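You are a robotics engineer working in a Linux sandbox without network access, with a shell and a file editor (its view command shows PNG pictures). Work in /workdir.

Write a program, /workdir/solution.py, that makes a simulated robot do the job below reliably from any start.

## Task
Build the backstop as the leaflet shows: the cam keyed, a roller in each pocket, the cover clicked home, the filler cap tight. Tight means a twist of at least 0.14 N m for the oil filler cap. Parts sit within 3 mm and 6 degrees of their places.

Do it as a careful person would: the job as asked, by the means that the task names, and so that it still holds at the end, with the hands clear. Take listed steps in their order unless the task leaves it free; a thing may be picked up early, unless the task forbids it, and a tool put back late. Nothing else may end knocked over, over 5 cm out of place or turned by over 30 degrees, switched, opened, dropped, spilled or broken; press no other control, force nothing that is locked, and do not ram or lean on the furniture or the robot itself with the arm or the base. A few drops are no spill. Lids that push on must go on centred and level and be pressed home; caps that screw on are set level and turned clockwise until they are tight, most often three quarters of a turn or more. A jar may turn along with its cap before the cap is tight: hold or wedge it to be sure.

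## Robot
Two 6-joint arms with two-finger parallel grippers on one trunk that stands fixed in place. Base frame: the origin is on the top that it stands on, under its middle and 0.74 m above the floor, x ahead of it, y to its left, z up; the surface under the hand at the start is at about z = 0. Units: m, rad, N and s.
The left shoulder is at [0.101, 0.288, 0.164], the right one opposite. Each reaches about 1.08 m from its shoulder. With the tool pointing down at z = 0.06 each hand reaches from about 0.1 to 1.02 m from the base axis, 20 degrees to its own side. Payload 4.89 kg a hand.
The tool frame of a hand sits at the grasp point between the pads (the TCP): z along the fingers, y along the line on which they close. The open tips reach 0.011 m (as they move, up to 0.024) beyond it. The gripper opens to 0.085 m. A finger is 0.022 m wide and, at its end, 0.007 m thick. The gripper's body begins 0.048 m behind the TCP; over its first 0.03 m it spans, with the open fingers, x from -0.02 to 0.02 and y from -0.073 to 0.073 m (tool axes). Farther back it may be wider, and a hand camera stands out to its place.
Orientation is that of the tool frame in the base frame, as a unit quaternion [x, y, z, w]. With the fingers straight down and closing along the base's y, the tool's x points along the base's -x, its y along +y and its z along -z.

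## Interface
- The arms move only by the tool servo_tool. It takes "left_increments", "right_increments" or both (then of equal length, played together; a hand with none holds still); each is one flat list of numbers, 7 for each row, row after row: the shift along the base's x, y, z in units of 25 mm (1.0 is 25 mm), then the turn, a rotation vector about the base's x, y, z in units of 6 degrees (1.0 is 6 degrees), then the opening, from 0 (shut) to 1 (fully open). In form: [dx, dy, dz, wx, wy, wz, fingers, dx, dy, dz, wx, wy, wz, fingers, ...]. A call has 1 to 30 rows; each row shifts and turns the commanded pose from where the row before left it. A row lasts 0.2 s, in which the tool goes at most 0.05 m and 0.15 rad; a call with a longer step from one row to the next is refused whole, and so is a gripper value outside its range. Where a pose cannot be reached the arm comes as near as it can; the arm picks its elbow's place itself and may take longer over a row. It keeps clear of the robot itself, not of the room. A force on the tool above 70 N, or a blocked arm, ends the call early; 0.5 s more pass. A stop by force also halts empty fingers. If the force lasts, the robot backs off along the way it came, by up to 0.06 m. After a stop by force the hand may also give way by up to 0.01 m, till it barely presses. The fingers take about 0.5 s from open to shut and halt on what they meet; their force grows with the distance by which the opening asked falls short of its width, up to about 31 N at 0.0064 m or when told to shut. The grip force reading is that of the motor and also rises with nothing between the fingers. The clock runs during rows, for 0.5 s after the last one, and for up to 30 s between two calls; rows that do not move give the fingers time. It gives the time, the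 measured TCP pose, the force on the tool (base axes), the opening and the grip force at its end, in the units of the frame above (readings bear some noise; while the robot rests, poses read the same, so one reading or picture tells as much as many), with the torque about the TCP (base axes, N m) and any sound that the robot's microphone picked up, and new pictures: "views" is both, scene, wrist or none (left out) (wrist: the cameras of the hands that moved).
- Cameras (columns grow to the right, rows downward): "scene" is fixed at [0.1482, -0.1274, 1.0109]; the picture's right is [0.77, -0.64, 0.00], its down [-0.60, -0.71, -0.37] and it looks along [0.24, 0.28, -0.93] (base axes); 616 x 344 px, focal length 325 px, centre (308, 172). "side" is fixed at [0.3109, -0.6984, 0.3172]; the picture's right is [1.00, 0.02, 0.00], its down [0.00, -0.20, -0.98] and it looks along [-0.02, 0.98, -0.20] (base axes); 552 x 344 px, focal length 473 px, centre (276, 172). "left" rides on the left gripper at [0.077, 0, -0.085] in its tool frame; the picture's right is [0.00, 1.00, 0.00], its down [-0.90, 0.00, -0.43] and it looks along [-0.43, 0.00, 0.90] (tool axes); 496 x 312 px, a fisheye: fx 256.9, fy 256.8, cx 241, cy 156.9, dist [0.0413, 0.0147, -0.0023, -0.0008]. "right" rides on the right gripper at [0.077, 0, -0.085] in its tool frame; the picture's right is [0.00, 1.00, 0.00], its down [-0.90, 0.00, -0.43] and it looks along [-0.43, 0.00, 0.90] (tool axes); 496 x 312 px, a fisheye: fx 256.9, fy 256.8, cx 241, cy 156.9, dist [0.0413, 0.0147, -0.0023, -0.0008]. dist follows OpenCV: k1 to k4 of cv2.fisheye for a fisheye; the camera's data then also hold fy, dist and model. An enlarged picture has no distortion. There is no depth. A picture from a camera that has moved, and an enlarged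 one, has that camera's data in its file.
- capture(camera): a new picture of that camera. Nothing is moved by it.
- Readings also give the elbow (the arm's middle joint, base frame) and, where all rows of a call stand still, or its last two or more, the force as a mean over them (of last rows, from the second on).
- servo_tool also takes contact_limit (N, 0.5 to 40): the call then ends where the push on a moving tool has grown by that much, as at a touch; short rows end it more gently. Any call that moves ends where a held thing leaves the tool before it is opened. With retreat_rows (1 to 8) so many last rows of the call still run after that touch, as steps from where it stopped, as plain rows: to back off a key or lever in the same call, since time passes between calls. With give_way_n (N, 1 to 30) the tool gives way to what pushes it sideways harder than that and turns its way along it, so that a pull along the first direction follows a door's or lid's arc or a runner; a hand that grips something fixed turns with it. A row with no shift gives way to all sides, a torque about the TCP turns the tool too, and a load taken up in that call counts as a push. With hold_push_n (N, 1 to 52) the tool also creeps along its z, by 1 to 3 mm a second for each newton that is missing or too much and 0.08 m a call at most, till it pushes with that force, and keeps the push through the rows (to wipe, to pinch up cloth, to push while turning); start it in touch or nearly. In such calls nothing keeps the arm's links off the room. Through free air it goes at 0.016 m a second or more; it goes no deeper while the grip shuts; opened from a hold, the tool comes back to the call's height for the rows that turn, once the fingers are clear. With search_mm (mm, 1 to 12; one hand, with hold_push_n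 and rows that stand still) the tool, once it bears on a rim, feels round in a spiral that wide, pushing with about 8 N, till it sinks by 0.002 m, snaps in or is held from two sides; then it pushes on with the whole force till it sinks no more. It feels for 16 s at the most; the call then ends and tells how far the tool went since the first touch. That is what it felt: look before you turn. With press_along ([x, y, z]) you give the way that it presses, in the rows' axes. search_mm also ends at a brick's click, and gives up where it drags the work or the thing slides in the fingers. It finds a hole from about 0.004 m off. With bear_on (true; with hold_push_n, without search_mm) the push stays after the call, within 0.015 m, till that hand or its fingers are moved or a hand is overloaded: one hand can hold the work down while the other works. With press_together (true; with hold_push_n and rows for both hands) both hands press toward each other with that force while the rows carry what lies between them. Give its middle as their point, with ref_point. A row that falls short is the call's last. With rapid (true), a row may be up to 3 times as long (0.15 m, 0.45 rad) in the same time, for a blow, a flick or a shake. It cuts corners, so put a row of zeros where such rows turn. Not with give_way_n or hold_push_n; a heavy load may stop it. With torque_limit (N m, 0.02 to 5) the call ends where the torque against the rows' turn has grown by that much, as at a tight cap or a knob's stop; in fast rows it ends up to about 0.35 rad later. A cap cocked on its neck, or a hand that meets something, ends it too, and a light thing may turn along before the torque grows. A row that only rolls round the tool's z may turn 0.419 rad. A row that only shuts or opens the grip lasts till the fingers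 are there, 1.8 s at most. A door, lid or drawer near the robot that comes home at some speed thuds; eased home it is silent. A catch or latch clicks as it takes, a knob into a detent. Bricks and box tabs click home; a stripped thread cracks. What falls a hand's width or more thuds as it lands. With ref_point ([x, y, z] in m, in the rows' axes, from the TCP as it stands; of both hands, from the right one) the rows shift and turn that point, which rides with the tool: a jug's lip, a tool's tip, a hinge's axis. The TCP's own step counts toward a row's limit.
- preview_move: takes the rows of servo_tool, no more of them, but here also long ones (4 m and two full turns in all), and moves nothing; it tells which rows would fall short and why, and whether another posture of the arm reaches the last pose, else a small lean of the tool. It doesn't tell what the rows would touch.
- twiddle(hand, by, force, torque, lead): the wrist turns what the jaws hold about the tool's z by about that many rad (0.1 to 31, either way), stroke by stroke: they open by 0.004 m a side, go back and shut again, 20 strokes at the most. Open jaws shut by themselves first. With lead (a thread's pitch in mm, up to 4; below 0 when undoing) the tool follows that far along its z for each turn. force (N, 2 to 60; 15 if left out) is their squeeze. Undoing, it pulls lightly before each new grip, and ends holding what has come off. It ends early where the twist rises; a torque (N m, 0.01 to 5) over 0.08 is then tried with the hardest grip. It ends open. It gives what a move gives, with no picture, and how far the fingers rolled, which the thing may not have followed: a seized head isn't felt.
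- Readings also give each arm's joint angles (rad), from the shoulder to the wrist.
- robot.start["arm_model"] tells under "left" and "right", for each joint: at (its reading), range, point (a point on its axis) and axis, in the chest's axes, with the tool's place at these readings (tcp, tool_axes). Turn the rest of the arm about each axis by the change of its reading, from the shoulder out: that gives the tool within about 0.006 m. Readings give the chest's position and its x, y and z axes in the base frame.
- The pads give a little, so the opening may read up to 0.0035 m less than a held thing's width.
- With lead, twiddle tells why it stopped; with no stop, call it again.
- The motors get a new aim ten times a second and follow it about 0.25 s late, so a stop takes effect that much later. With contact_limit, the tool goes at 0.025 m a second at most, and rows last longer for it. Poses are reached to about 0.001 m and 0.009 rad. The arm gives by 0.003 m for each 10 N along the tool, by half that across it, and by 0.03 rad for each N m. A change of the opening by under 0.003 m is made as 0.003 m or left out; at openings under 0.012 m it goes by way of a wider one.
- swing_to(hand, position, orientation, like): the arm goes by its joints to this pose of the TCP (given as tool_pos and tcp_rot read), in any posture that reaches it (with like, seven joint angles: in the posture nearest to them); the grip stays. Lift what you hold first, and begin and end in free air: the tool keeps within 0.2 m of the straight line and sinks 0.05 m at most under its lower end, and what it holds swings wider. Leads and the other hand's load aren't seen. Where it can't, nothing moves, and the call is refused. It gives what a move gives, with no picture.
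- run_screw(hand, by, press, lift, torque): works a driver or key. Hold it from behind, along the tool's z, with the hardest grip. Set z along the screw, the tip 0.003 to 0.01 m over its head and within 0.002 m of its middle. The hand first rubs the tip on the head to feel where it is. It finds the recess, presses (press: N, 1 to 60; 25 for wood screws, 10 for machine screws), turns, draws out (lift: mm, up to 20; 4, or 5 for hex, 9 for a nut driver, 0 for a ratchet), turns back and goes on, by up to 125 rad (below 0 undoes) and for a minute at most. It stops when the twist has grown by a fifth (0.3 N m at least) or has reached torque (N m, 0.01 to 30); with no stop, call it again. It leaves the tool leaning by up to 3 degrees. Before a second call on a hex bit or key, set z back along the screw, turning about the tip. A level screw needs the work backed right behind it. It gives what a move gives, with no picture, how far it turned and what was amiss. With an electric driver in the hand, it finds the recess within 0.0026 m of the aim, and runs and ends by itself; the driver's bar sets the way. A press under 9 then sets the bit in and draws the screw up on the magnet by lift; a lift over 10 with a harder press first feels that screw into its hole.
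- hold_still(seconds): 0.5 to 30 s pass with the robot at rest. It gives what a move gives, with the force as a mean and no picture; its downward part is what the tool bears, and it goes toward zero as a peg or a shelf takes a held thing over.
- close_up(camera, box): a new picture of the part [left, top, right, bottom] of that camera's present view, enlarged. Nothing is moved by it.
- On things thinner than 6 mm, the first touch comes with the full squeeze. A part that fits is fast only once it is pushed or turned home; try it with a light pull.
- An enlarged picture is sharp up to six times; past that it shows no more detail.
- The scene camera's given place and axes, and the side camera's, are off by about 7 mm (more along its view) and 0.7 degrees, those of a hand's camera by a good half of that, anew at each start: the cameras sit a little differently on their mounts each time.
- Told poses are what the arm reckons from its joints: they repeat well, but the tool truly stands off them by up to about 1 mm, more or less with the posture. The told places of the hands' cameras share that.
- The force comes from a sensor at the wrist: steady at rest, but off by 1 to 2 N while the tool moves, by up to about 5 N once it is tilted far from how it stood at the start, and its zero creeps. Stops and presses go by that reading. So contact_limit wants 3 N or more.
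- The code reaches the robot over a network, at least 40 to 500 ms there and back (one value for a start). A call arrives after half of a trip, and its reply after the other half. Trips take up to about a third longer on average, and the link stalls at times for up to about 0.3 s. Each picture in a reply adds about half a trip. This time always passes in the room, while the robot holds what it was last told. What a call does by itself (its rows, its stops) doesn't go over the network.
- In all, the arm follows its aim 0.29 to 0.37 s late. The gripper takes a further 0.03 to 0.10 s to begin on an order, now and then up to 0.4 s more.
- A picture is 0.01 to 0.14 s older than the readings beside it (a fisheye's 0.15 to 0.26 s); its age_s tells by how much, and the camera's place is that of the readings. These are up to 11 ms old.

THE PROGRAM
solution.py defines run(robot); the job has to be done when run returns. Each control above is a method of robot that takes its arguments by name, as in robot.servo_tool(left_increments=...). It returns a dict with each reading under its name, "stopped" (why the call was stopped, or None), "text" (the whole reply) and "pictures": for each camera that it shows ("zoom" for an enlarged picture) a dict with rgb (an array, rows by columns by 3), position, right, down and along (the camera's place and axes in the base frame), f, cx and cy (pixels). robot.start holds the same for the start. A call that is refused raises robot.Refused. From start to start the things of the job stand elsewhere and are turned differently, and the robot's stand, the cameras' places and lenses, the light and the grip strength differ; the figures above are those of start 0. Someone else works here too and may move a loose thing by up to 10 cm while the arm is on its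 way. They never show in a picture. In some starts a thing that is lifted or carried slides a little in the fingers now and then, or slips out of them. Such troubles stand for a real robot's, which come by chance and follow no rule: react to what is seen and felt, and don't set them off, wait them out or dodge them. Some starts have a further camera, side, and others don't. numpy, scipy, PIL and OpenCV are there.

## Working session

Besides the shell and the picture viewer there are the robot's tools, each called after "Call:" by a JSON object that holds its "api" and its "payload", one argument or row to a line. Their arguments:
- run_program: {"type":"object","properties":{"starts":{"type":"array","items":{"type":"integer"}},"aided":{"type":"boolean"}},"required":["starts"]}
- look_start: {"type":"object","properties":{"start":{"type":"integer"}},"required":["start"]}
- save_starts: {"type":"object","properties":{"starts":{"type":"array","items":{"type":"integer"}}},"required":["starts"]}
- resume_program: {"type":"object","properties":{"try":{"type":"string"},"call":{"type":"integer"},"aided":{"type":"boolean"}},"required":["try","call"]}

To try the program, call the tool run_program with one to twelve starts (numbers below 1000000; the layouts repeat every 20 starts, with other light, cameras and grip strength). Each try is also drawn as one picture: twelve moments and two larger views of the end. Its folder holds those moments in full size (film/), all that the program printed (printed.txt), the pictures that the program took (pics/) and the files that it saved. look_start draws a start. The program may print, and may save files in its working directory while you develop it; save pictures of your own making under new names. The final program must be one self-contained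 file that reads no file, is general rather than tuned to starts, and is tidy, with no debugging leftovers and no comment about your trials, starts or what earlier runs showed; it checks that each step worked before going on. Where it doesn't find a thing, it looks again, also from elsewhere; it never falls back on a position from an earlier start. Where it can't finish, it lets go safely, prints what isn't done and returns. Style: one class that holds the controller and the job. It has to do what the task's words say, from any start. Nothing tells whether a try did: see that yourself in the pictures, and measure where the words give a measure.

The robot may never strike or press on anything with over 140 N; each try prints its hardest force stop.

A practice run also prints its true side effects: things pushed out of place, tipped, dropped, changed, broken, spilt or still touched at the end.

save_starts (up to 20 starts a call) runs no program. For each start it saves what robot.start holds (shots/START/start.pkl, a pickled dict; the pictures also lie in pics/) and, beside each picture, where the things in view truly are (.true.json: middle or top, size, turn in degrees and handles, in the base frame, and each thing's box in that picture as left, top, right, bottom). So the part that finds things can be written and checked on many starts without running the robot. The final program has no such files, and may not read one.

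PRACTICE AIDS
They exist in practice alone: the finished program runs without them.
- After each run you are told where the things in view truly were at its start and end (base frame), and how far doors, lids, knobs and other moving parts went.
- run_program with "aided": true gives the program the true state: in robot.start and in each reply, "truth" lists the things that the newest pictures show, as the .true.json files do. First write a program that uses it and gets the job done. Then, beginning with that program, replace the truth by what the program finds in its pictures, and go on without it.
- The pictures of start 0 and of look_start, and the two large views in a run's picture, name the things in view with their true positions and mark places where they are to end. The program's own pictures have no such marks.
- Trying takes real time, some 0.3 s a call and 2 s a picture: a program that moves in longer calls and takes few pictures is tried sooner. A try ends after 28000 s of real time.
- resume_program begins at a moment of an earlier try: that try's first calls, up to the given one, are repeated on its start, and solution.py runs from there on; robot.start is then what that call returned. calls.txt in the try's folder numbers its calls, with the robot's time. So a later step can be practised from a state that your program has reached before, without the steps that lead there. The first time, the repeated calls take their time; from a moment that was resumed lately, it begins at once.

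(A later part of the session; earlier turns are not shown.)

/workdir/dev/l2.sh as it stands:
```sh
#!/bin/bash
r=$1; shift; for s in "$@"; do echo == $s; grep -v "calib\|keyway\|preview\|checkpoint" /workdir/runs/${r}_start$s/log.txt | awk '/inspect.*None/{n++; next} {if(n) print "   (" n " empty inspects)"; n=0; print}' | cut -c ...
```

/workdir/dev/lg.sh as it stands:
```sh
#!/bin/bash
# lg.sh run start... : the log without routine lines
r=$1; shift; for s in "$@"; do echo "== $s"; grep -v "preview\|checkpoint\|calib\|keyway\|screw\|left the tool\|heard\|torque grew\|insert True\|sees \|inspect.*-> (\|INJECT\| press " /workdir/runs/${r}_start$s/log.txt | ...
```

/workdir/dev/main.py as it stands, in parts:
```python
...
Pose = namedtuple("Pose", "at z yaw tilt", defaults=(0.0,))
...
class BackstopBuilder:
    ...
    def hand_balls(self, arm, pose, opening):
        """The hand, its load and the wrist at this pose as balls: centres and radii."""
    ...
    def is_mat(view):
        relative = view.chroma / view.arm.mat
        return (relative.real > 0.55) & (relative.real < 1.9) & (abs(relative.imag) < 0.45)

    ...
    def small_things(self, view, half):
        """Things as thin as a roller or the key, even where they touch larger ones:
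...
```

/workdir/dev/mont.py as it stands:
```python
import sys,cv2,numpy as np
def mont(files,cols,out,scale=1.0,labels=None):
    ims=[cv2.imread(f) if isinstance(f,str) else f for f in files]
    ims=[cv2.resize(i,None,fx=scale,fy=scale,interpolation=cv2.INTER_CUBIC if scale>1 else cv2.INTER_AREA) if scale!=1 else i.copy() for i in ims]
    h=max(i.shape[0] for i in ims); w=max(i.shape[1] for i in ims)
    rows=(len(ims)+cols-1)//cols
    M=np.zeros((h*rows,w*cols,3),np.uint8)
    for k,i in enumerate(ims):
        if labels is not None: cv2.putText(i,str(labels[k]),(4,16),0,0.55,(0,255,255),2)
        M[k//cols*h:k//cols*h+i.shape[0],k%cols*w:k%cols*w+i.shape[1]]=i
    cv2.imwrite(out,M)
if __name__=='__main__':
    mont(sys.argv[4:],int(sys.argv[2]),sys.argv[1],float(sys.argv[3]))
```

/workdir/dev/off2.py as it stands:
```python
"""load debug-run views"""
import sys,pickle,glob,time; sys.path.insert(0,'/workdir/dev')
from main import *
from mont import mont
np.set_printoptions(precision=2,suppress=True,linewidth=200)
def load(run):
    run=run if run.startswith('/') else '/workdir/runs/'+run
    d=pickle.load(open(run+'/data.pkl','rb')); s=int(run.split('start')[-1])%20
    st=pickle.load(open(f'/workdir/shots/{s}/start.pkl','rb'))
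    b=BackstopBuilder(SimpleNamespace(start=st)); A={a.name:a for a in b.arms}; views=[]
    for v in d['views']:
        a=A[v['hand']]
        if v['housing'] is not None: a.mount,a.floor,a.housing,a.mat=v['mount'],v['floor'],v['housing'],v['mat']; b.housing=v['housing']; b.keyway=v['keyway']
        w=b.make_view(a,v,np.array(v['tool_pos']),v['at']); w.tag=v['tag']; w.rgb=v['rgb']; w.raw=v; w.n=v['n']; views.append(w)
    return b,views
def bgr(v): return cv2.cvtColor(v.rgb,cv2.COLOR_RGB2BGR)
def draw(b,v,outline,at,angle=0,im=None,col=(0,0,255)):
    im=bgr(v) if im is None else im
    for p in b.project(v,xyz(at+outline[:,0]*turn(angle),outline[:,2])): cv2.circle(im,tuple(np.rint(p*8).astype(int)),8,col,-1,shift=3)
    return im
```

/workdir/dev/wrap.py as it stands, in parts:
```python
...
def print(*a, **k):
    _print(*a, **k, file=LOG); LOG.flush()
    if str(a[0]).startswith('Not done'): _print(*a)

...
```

```bash
cd /workdir/dev; W=700 ./lg.sh 042 430 431 432 433 434 435
```

```text
== 430
82 install cam|102 got t0|105 DROP|=(-0,-111) r 111 z 0.017 tilt 180|125 pinch cam False at (-8,-82) n 1563 tilt 0 z 61 open 0.0444|143 pinch cam False at (-9,-82) n 1520 tilt -50 z 62 open 0.0823|=(15,-107) r 108 z 0.017 tilt 180|160 pinch cam False at (1,-85) n 2546 tilt 0 z 58 open 0.0485|177 pinch cam False at (2,-85) n 2623 tilt -50 z 71 open 0.0821|=(19,-103) r 105 z 0.017 tilt 180|194 no(259,140)|233 no(259,140)|240 no(405,-6)|252 pinch cam False at (15,-105) n 4759 tilt 0 z 57 open 0.0605|=(30,-115) r 119 z 0.017 tilt 180|304 no(261,135)|343 no(259,140)|350 no(411,-14)|362 pinch cam False at (21,-115) n 5159 tilt -50 z 53 open 0.0821|=(41,-116) r 123 z 0.017 tilt 180|406 no(259,140)|
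install key|486 got t0
install roller|519 got t35|523 DROP|=(-0,96) r 97 z 0.006 tilt 90|568 got t35
install roller|603 got t35
install roller|638 got t35|642 DROP|=(-10,-66) r 67 z 0.016 tilt 91|660 pinch roller True at (-9,-62) n 309 tilt 0 z 35 open 0.0271|666 down(260,20)t0|694 got t-40|Traceback (most recent call last):|  File "solution.py", line 1377, in run|    SCRIPT(b)|    ~~~~~~^^^|  File "solution.py", line 1255, in SCRIPT|    def SCRIPT(b): b.run()|                   ~~~~~^^|  File "solution.py", line 1240, in run|    self.install(*steps[0])|    ~~~~~~~~~~~~^^^^^^^^^^^|  File "solution.py", line 1357, in install|    s.say('install', name); return super().install(name, *a)|                                   ~~~~~~~~~~~~~~~^^^^^^^^^^|  File "solution.py", line 1077, in install|    arm = self.fetch(name)|  F

== 431
82 install cam|103 pick cam False tilt 0 open 0.0545|110 no(453,-125)|117 no(217,168)|166 got t0|170 DROP|=(-134,96) r 165 z 0.017 tilt 180|193 no(453,-125)|232 no(453,-125)|239 no(206,146)|248 pinch cam True at (-134,97) n 267 tilt -50 z 31 open 0.0677|256 down(140,20)t20|276 got t0
install key|305 no(370,-116)|319 got t0|322 DROP|=(-5,93) r 94 z 0.004 tilt 90|351 no(270,-85)|366 no(372,-88)|410 no(370,-116)|422 no(380,166)|430 pinch key False at (41,128) n 121 tilt 0 z 41 open 0.022|445 no(270,-85)|463 pinch key False at (-54,-326) n 2 tilt 35 z 36 open 0.0208|466 pick key False tilt 35 open 0.0208|482 pick key False tilt -30 open 0.02|489 no(372,-88)|506 pick key False tilt -30 open 0.02|523 pinch key False at (-4,94) n 2 tilt 0 z 38 open 0.0388|526 pick key False tilt 0 open 0.0388|541 pinch key True at (-4,94) n 2 tilt 0 z 29 open 0.008|541 got t0|547 down(260,188)t0|552 no(260,188)|559 no(285,-281)|569 no(263,-518)|580 pinch key False at (-77,-563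) n 315 tilt 35 z 

== 432
82 install cam|103 got t0
install key|133 no(370,-116)|150 got t0|153 DROP|=(20,77) r 80 z 0.018 tilt 0|170 pinch key True at (22,76) n 238 tilt 35 z 38 open 0.0081|176 down(452,284)t35|201 got t0
install roller|234 got t35|238 DROP|=(-119,163) r 202 z 0.006 tilt 90|285 got t35
install roller|320 got t35|324 DROP|=(-43,47) r 64 z 0.016 tilt 90|342 pinch roller False at (-43,47) n 317 tilt 0 z 41 open 0.0369|=(-42,44) r 61 z 0.016 tilt 90|357 pinch roller False at (-45,45) n 244 tilt 0 z 41 open 0.0347|=(-163,-9) r 163 z 0.006 tilt 90|401 got t35
install roller|434 got t35
install roller|459 no(284,225)|480 got t-30|Traceback (most recent call last):|  File "solution.py", line 1377, in run|    SCRIPT(b)|    ~~~~~~^^^|  File "solution.py", line 1255, in SCRIPT|    def SCRIPT(b): b.run()|                   ~~~~~^^|  File "solution.py", line 1240, in run|    self.install(*steps[0])|    ~~~~~~~~~~~~^^^^^^^^^^^|  File "solution.py", line 1357, in install|    s.say('install', name); return super().install(name, *a)|                                   ~~~~~~~~~~~~~~~^^^^^^^^^^|  File "solution.py", line 1077, in install|    arm = self.fetch(name)|  File "solution.py", line 1013, in fetch|    self.put_down(arm)|    ~~~~~~~~~~~~~^^^^^|  File "solution.py", line 1325, in

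== 433
82 install cam|100 got t0|103 DROP|=(-41,228) r 232 z 0.017 tilt 0|123 no(482,-104)|172 got t0
install key|202 no(421,-67)|219 got t0|222 DROP|=(-8,130) r 130 z 0.004 tilt 90|251 no(319,-36)|317 no(430,216)|325 pinch key False at (39,113) n 33 tilt 0 z 41 open 0.018|340 no(319,-36)|369 got t50|Traceback (most recent call last):|  File "solution.py", line 1377, in run|    SCRIPT(b)|    ~~~~~~^^^|  File "solution.py", line 1255, in SCRIPT|    def SCRIPT(b): b.run()|                   ~~~~~^^|  File "solution.py", line 1240, in run|    self.install(*steps[0])|    ~~~~~~~~~~~~^^^^^^^^^^^|  File "solution.py", line 1357, in install|    s.say('install', name); return super().install(name, *a)|                                   ~~~~~~~~~~~~~~~^^^^^^^^^^|  File "solution.py", line 1077, in in

== 434
82 install cam|104 got t0|107 DROP|=(-96,-95) r 135 z 0.017 tilt 180|128 no(412,-209)|167 no(412,-209)|174 no(297,1)|186 pinch cam False at (-91,-95) n 4041 tilt 0 z 57 open 0.0596|=(-96,-95) r 135 z 0.017 tilt 180|268 no(412,-209)|273 no(294,-0)|283 pinch cam True at (-91,-96) n 4012 tilt -50 z 31 open 0.0685|292 down(212,92)t20|311 got t0
install key|342 got t0|345 DROP|=(9,51) r 53 z 0.028 tilt 0|360 pinch key True at (11,58) n 78 tilt 0 z 35 open 0.008|366 down(356,236)t0|393 got t0
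install roller|430 got t35
install roller|466 got t35
install roller|506 got t35
install roller|539 got t35
install roller|572 got t35|576 DROP|=(-10,-24) r 26 z 0.049 tilt 0|592 pinch roller True at (-9,-24) n 181 tilt 35 z 74 open 0.012|600 down(260,212)t35|622 got t35
install cover|656 got t0|659 DROP|=(24,107) r 111 z 0.026 tilt 19|679 pinch cover False at (29,83) n 2116 tilt -50 z 61 open 0.0399|697 pinch cover False at (29,83) n 2123 tilt 2 z 36 open 0.072|=(-10,126) r 127 z 0.023 tilt 13|748 no(377,223)|   [758] 1204.7 STOP servo_tool: stopped in row 1 (left hand): the force on the tool passed its limi|759 pinch cover True at (1,125) n 781 tilt 0 z 45 open 0.0525|765 down(428,356)t0|785 got t0|787 DROP|=(29,191) r 194 z 0.014 tilt 0|848 got t0
install cap|885 got t0|887 DROP|=(26,-310) r 311 z 0.012 tilt 40|946 got t5|952 down(500,-220)t-36|965 got t0|1039 tighten 0.343 32 0.5 [-0.6 -1.5  5.4]|1051 end|

== 435
82 install cam|100 got t0|104 DROP|=(-92,107) r 141 z 0.017 tilt 180|124 no(161,-194)|167 no(161,-194)|172 no(271,105)|181 pinch cam True at (-68,110) n 1373 tilt -50 z 31 open 0.0648|188 down(332,332)t20|208 got t0
install key|240 got t0
install roller|276 got t-40|Traceback (most recent call last):|  File "solution.py", line 1377, in run|    SCRIPT(b)|    ~~~~~~^^^|  File "solution.py", line 1255, in SCRIPT|    def SCRIPT(b): b.run()|                   ~~~~~^^|  File "solution.py", line 1240, in run|    self.install(*steps[0])|    ~~~~~~~~~~~~^^^^^^^^^^^|  File "solution.py", line 1357, in install|    s.say('install', name); return super().install(name, *a)|                                   ~~~~~~~~~~~~~~~^^^^^^^^^^|  File "solution.py", line 1077, in install|    arm = self.fetch(name)|  File "solution.py", line 1013, in fetch|    self.put_down(arm)|    ~~~~~~~~~~~~~^^^^^|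  File "solution.py", line 1325, in put_down|    h 
```

```bash
cd /workdir/dev; ./l2.sh 042 431 | sed -n '/install key/,/Traceback/p' | cut -c1-120; awk '$1>=755 && $1<=759' ../runs/042_start434/trace.txt | cut -c1-200
```

```text
[289] t=546 install key
   (1 empty inspects)
[312] t=590 inspect left key (381.0,166.0) -> ('(379.9,165.3)', -0.5, 0.0, 0.004)
[319] t=602 pick key True yaw -1 tilt 0 open 0.008
   [320] INJECT key at (13.3,60.0) from housing, z 115
[322] t=609 DROPPED at (326.9,45.6) 149
      truth black shaft key from housing (-5.0,93.9) r 94 z 0.004 tilt 90 yaw -137.0
[334] t=634 press 59.7 12 proud -4.9
[339] t=644 press 59.7 25 proud -5.2
   (5 empty inspects)
[430] t=794 pinch key False at (41.8,128.8) n 121 yaw 77 tilt 0 z 41 open 0.022
      truth black shaft key from housing (-5.0,93.9) r 94 z 0.004 tilt 90 yaw -137.0
   (2 empty inspects)
[463] t=846 pinch key False at (-54.9,-326.3) n 2 yaw 81 tilt 35 z 36 open 0.0208
      truth black shaft key from housing (-5.0,93.9) r 94 z 0.004 tilt 90 yaw -137.0
[466] t=846 pick key False yaw 81 tilt 35 open 0.0208
[473] t=864 inspect left key (334.7,141.2) -> ('(335.5,139.5)', -47.1, 90.0, 0.0)
[482] t=882 pick key False yaw 133 tilt -30 open 0.02
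   (1 empty inspects)
[496] t=911 inspect left key (335.5,139.5) -> ('(335.5,139.5)', -47.2, 90.0, 0.0)
[506] t=929 pick key False yaw 133 tilt -30 open 0.02
[511] t=936 inspect left key (335.5,139.5) -> ('(335.6,139.7)', -47.1, 90.0, 0.0)
[523] t=956 pinch key False at (-4.4,94.6) n 2 yaw 99 tilt 0 z 38 open 0.0388
      truth black shaft key from housing (-5.0,93.9) r 94 z 0.004 tilt 90 yaw -137.0
[526] t=956 pick key False yaw 99 tilt 0 open 0.0388
[531] t=966 inspect left key (335.6,139.7) -> ('(335.6,139.6)', -47.3, 90.0, 0.0)
[541] t=988 pinch key True at (-4.5,94.5) n 2 yaw -21 tilt 0 z 29 open 0.008
[541] t=988 pick key True yaw -21 tilt 0 open 0.008
[547] t=1000 put_down (260.0,188.0) tcp z 29 yaw -24 tilt 0 foot -21.0
   (3 empty inspects)
[580] t=1052 pinch key False at (-77.1,-563.0) n 315 yaw -102 tilt 35 z 27 open 0.032
      truth black shaft key from housing (-78.0,141.9) r 162 z 0.004 tilt 90 yaw -119.0
   (2 empty inspects)
[652] t=1174 pinch key False at (52.8,107.7) n 2 yaw -1 tilt 0 z 41 open 0.02
      truth black shaft key from housing (-78.0,141.9) r 162 z 0.004 tilt 90 yaw -119.0
[655] t=1174 pick key False yaw -1 tilt 0 open 0.02
   (2 empty inspects)
[684] t=1223 inspect left key (265.1,191.5) -> ('(262.9,187.3)', -23.7, 90.0, 0.0)
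[695] t=1239 pick key True yaw -24 tilt 50 open 0.008
Traceback (most recent call last):
755 1199.9 servo l 2 {} aim [391.16 220.61  70.32] -20.9 0.0 err [-0.46  0.29 -0.12] [-0.45  0.08 -0.39] F [0.4, 0.1, 0.7] T [-0.01, 0.05, 0.02] o 0.072 
756 1202.8 servo l 12 {'contact_limit': 5} aim [391.16 220.61  25.32] -20.9 0.0 err [ 0.74  0.19 11.88] [ 0.2  -0.15  0.08] F [0.7, 1.2, 1.1] T [-0.02, 0.05, 0.03] o 0.072 STOP
757 1203.8 servo l 1 {} aim [391.16 220.61  42.08] -20.9 0.0 err [ 0.44 -0.51 -0.38] [ 0.09 -0.13  0.08] F [0.4, -0.2, -0.3] T [0.04, 0.05, 0.01] o 0.072 
758 1204.7 servo l 1 {} aim [391.16 220.61  42.08] -20.9 0.0 err [-0.06 -0.41  3.12] [ 0.32 -0.18  0.19] F [-2.7, 0.1, 2.4] T [0.17, -0.01, 0.07] o 0.0525 STOP
759 1207.3 servo l 9 {'contact_limit': 20} aim [391.1 220.2  85.2] -20.7 -0.1 err [ 0.8 -0.2 -0.2] [-0.25 -0.14 -0.  ] F [0.0, -0.1, -2.0] T [0.0, -0.03, 0.02] o 0.0525 
```

```bash
cd /workdir/dev; awk '$1>=477 && $1<=482' ../runs/042_start431/trace.txt | cut -c1-200; python - <<'E'
from off2 import *
b,V=load('042_start431')
sel=[v for v in V if v.tag=='key' and v.n>340]
print([(v.n,np.round(v.at*1000)) for v in sel])
mont([cv2.resize(bgr(v),(300,300)) for v in sel],6,'o.png',labels=[v.n for v in sel])
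E
```

```text
477 873.1 servo l 28 {} aim [342.66 131.8   60.48] 132.9 -30.0 err [ 0.04 -0.1   1.02] [-0.11  0.15 -0.02] F [-1.5, 0.3, 0.2] T [-0.05, -0.17, -0.08] o 0.02 
478 874.5 hold_ l 0 {'seconds': 0.5} aim [342.66 131.8   60.48] 132.9 -30.0 err [ 0.04 -0.    0.72] [-0.16  0.02  0.02] F [-2.0, 0.2, 0.2] T [-0.04, -0.22, -0.12] o 0.02 
479 875.9 servo l 2 {} aim [342.66 131.8   58.48] 132.9 -30.0 err [ 0.04 -0.3   0.72] [-0.16  0.02  0.02] F [-0.9, 0.7, 0.9] T [-0.13, -0.13, -0.05] o 0.02 
480 877.4 servo l 2 {} aim [342.66 131.8   56.48] 132.9 -30.0 err [ 0.04 -0.2   0.42] [-0.16  0.02  0.02] F [-1.4, 0.5, 0.2] T [-0.07, -0.16, -0.08] o 0.02 
481 879.6 servo l 8 {'contact_limit': 6} aim [342.66 131.8   27.48] 132.9 -30.0 err [-0.46  0.8  11.32] [ 0.24  0.12 -0.09] F [-1.3, 0.0, 0.2] T [0.03, -0.09, -0.1] o 0.02 STOP
482 881.5 servo l 4 {} aim [342.66 131.8   68.8 ] 132.9 -30.0 err [-0.06  0.7  -0.2 ] [ 0.3  -0.03 -0.13] F [-1.8, 0.3, 0.3] T [-0.06, -0.2, -0.12] o 0.02 
[(346, np.complex128(270-85j)), (351, np.complex128(256-75j)), (356, np.complex128(269-265j)), (361, np.complex128(283-279j)), (366, np.complex128(373-89j)), (405, np.complex128(370-116j)), (410, np.complex128(384-129j)), (417, np.complex128(380+166j)), (422, np.complex128(394+152j)), (440, np.complex128(270-85j)), (445, np.complex128(256-76j)), (450, np.complex128(271-268j)), (455, np.complex128(284-280j)), (473, np.complex128(335+141j)), (489, np.complex128(372-89j)), (496, np.complex128(336+139j)), (511, np.complex128(336+140j)), (531, np.complex128(336+140j)), (552, np.complex128(260+188j)), (559, np.complex128(285-281j)), (564, np.complex128(263-518j)), (569, np.complex128(291-537j)), (622, np.complex128(370-116j)), (627, np.complex128(384-129j)), (634, np.complex128(380+166j)), (639, np.complex128(394+152j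)), (644, np.complex128(368+177j)), (662, np.complex128(269-91j)), (667, np.complex128(256-76j)), (672, np.complex128(269-266j)), (677, np.complex128(283-280j)), (684, np.complex128(265+192j))]
```

View /workdir/dev/o.png

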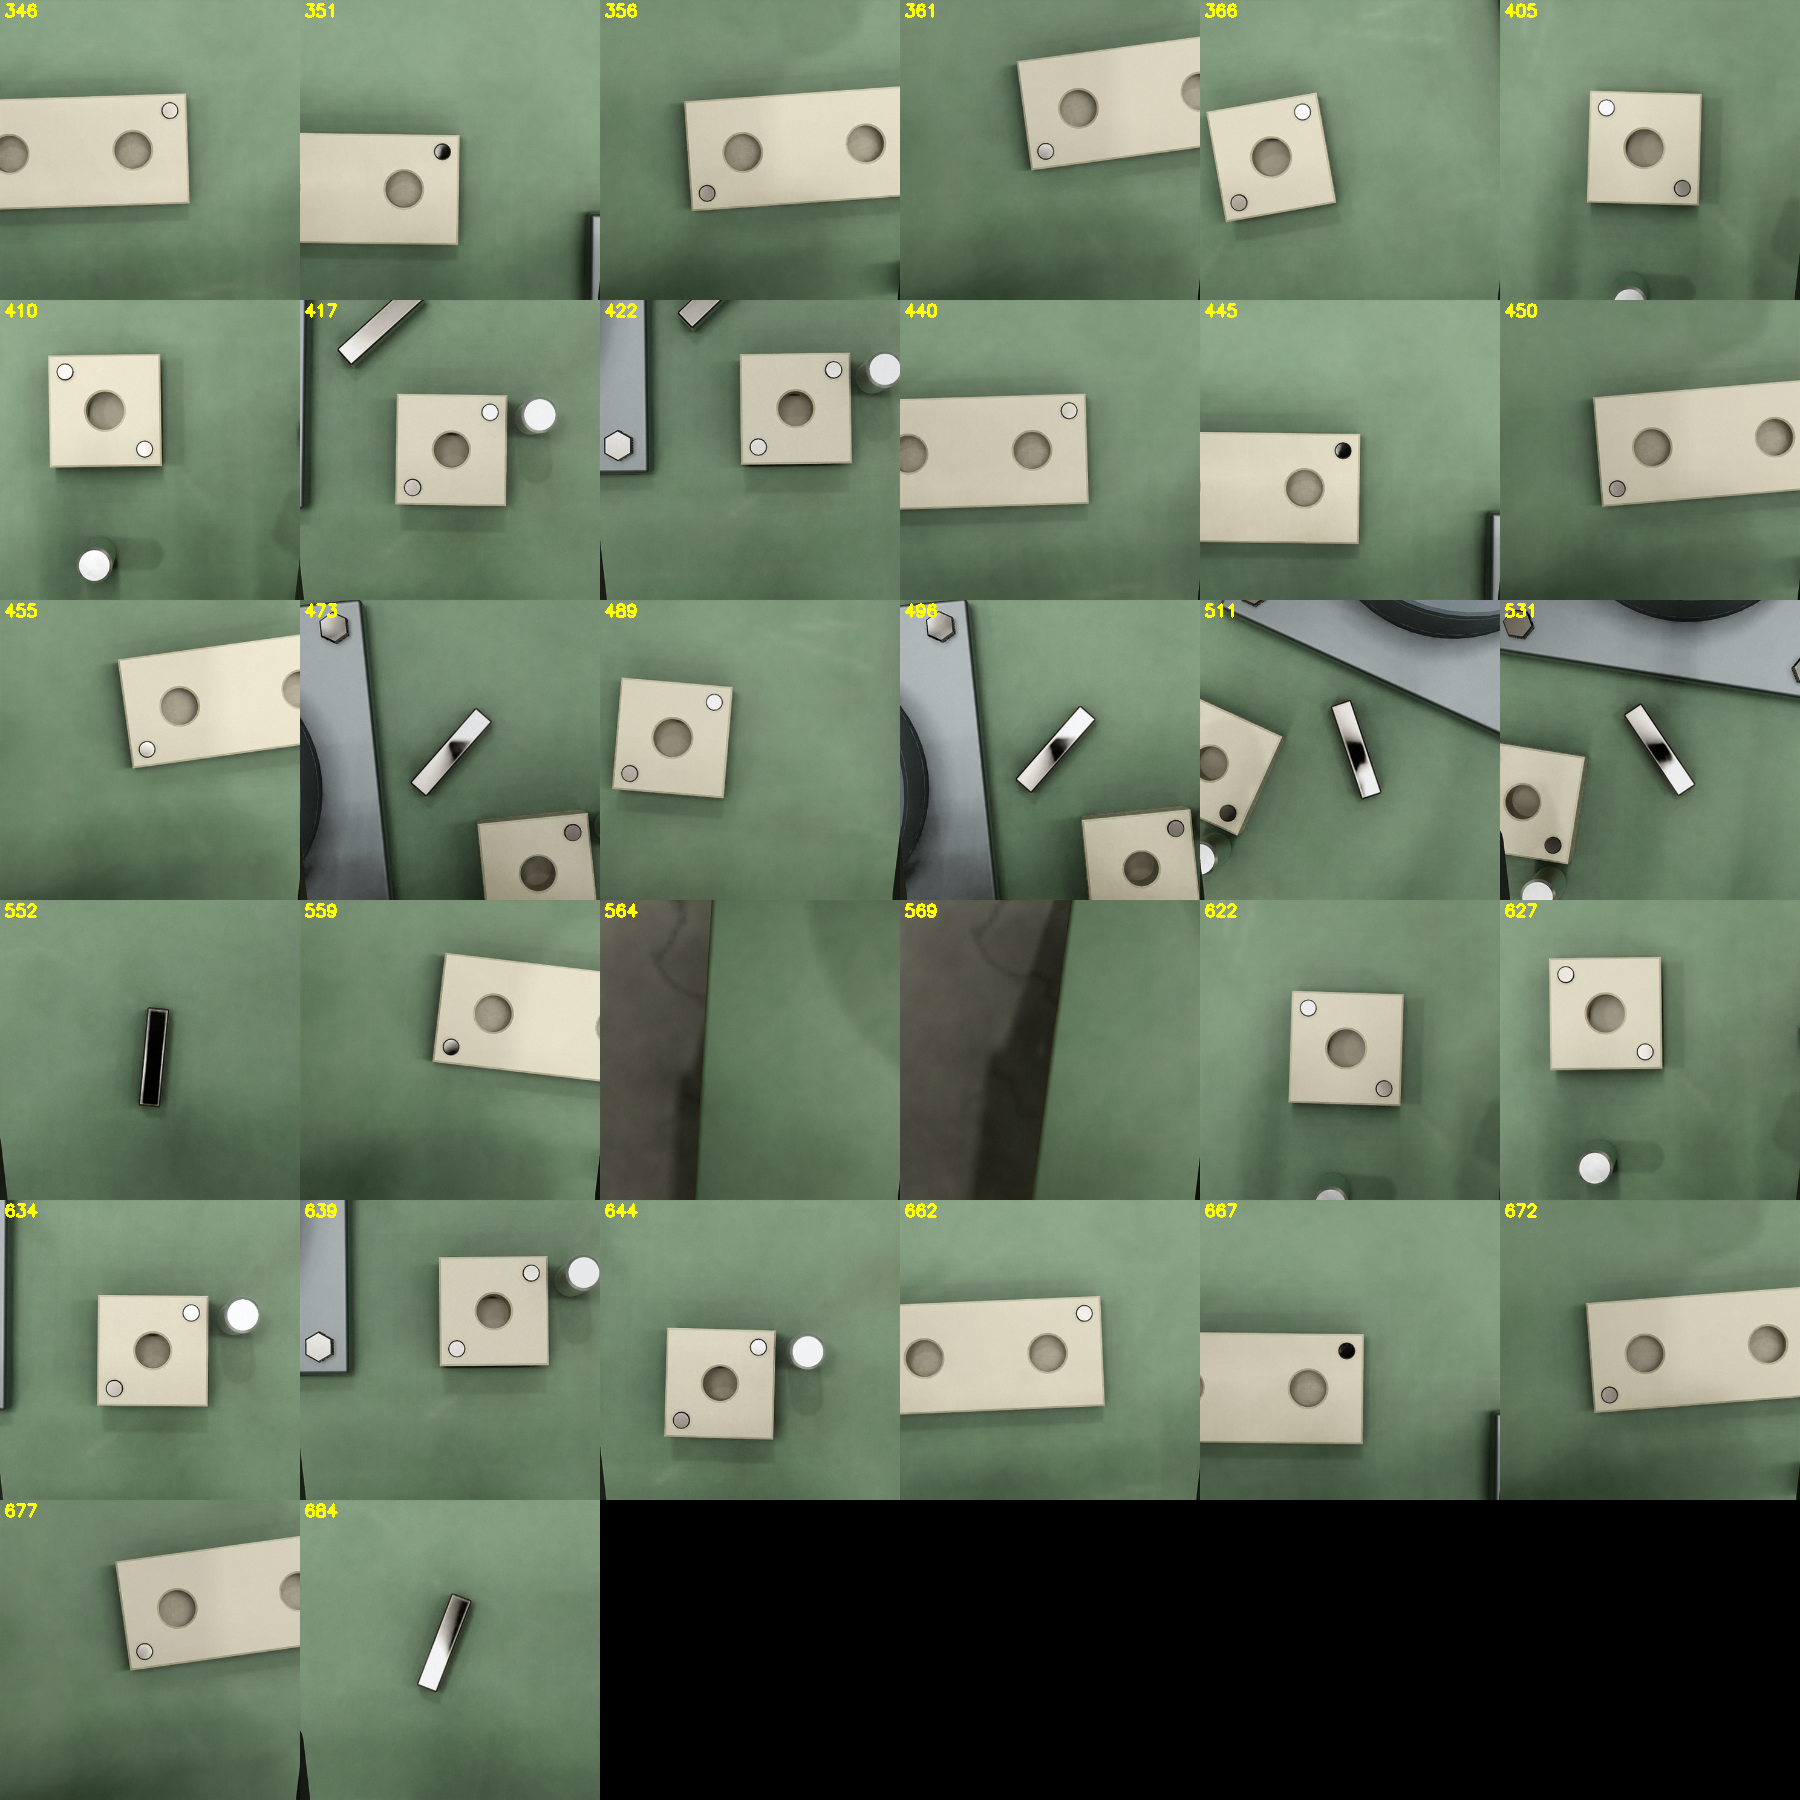

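```bash
cd /workdir/dev; awk '($1>=504 && $1<=506) || ($1>=520 && $1<=523)' ../runs/042_start431/trace.txt | cut -c1-200; python - <<'E'
from off2 import *
b,V=load('042_start431')
for n in (552,684,473):
    v=[v for v in V if v.n==n][0]
    print(n,b.small_things(v,0.05), v.arm.mat)
v=[v for v in V if v.n==552][0]
m=b.is_mat(v)
w=[v for v in V if v.n==473][0]
im=bgr(w)
a=b.arms[0]
P=Pose(0.34266+0.1318j,0.0388,132.9,-30)
c,r=b.hand_balls(a,P,0.02)
for p,q in zip(c,r):
    if p[2]-q<0.06: print(np.round(p*1000),q*1000)
mont([bgr(v),np.dstack([m*255]*3).astype(np.uint8),im],3,'o.png')
E
```

```text
504 925.1 servo l 2 {} aim [342.66 131.82  54.48] 132.8 -30.0 err [-0.16  0.18  0.32] [-0.18  0.06  0.03] F [-1.5, -0.8, 0.1] T [0.08, -0.16, -0.15] o 0.02 
505 927.2 servo l 7 {'contact_limit': 6} aim [342.66 131.82  27.48] 132.8 -30.0 err [-0.36 -0.22 11.02] [-0.41  0.16 -0.02] F [-1.4, 0.4, 0.5] T [-0.04, -0.16, -0.09] o 0.02 STOP
506 929.1 servo l 4 {} aim [342.66 131.82  68.5 ] 132.8 -30.0 err [ 0.04 -0.32  0.4 ] [ 0.13 -0.07 -0.05] F [-2.2, 0.7, -0.2] T [-0.08, -0.23, -0.11] o 0.02 
520 951.8 servo l 1 {} aim [335.65 139.67  38.33] 99.3 0.0 err [-0.05 -0.07  0.37] [-0.25  0.06  0.2 ] F [-1.3, 0.9, -0.9] T [-0.11, -0.17, 0.0] o 0.0388 
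521 953.2 servo l 1 {} aim [335.65 139.67  38.33] 99.3 0.0 err [-0.05 -0.07  0.47] [-0.25  0.06 -0.28] F [-0.5, 0.9, -0.9] T [-0.11, -0.09, 0.0] o 0.0 
522 954.7 servo l 1 {} aim [335.65 139.67  38.33] 99.3 0.0 err [-0.05 -0.07  0.37] [-0.25  0.06 -0.28] F [-0.7, 0.7, -1.2] T [-0.09, -0.1, 0.0] o 0.0388 
523 956.5 servo l 4 {} aim [335.65 139.67  78.33] 99.3 0.0 err [-0.15  0.23  0.27] [-0.16 -0.01 -0.28] F [-1.5, -0.4, -0.6] T [0.09, -0.2, 0.0] o 0.0388 
552 [(np.complex128(0.25398438956746644+0.19070576008680967j), np.float64(0.015365087414650317), np.float64(-19.43582602050411)), (np.complex128(0.27292410540411677+0.18257587329508232j), np.float64(0.012384565734546197), np.float64(-28.114400538331132))] (0.17983603477478027+0.20856380462646484j)
684 [(np.complex128(0.26286246010998815+0.1873244809483133j), np.float64(0.034615869258719706), np.float64(-23.70457858301353))] (0.17983603477478027+0.20856380462646484j)
473 [(np.complex128(0.3355085048772856+0.13948884151301602j), np.float64(0.034727606756394996), np.float64(-47.063472482724386))] (0.17983603477478027+0.20856380462646484j)
[342. 153.  25.] 4.0
[322. 134.  25.] 4.0
[346. 148.  22.] 4.0
[326. 129.  22.] 4.0
[350. 144.  18.] 4.0
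[330. 125.  18.] 4.0
[350. 149.  37.] 7.0
[325. 125.  37.] 7.0
[353. 145.  34.] 7.0
[328. 122.  34.] 7.0
[356. 142.  32.] 7.0
[331. 119.  32.] 7.0
[361. 143.  55.] 12.0
[331. 114.  55.] 12.0
[364. 140.  53.] 12.0
[333. 111.  53.] 12.0
[366. 138.  51.] 12.0
[335. 109.  51.] 12.0
```

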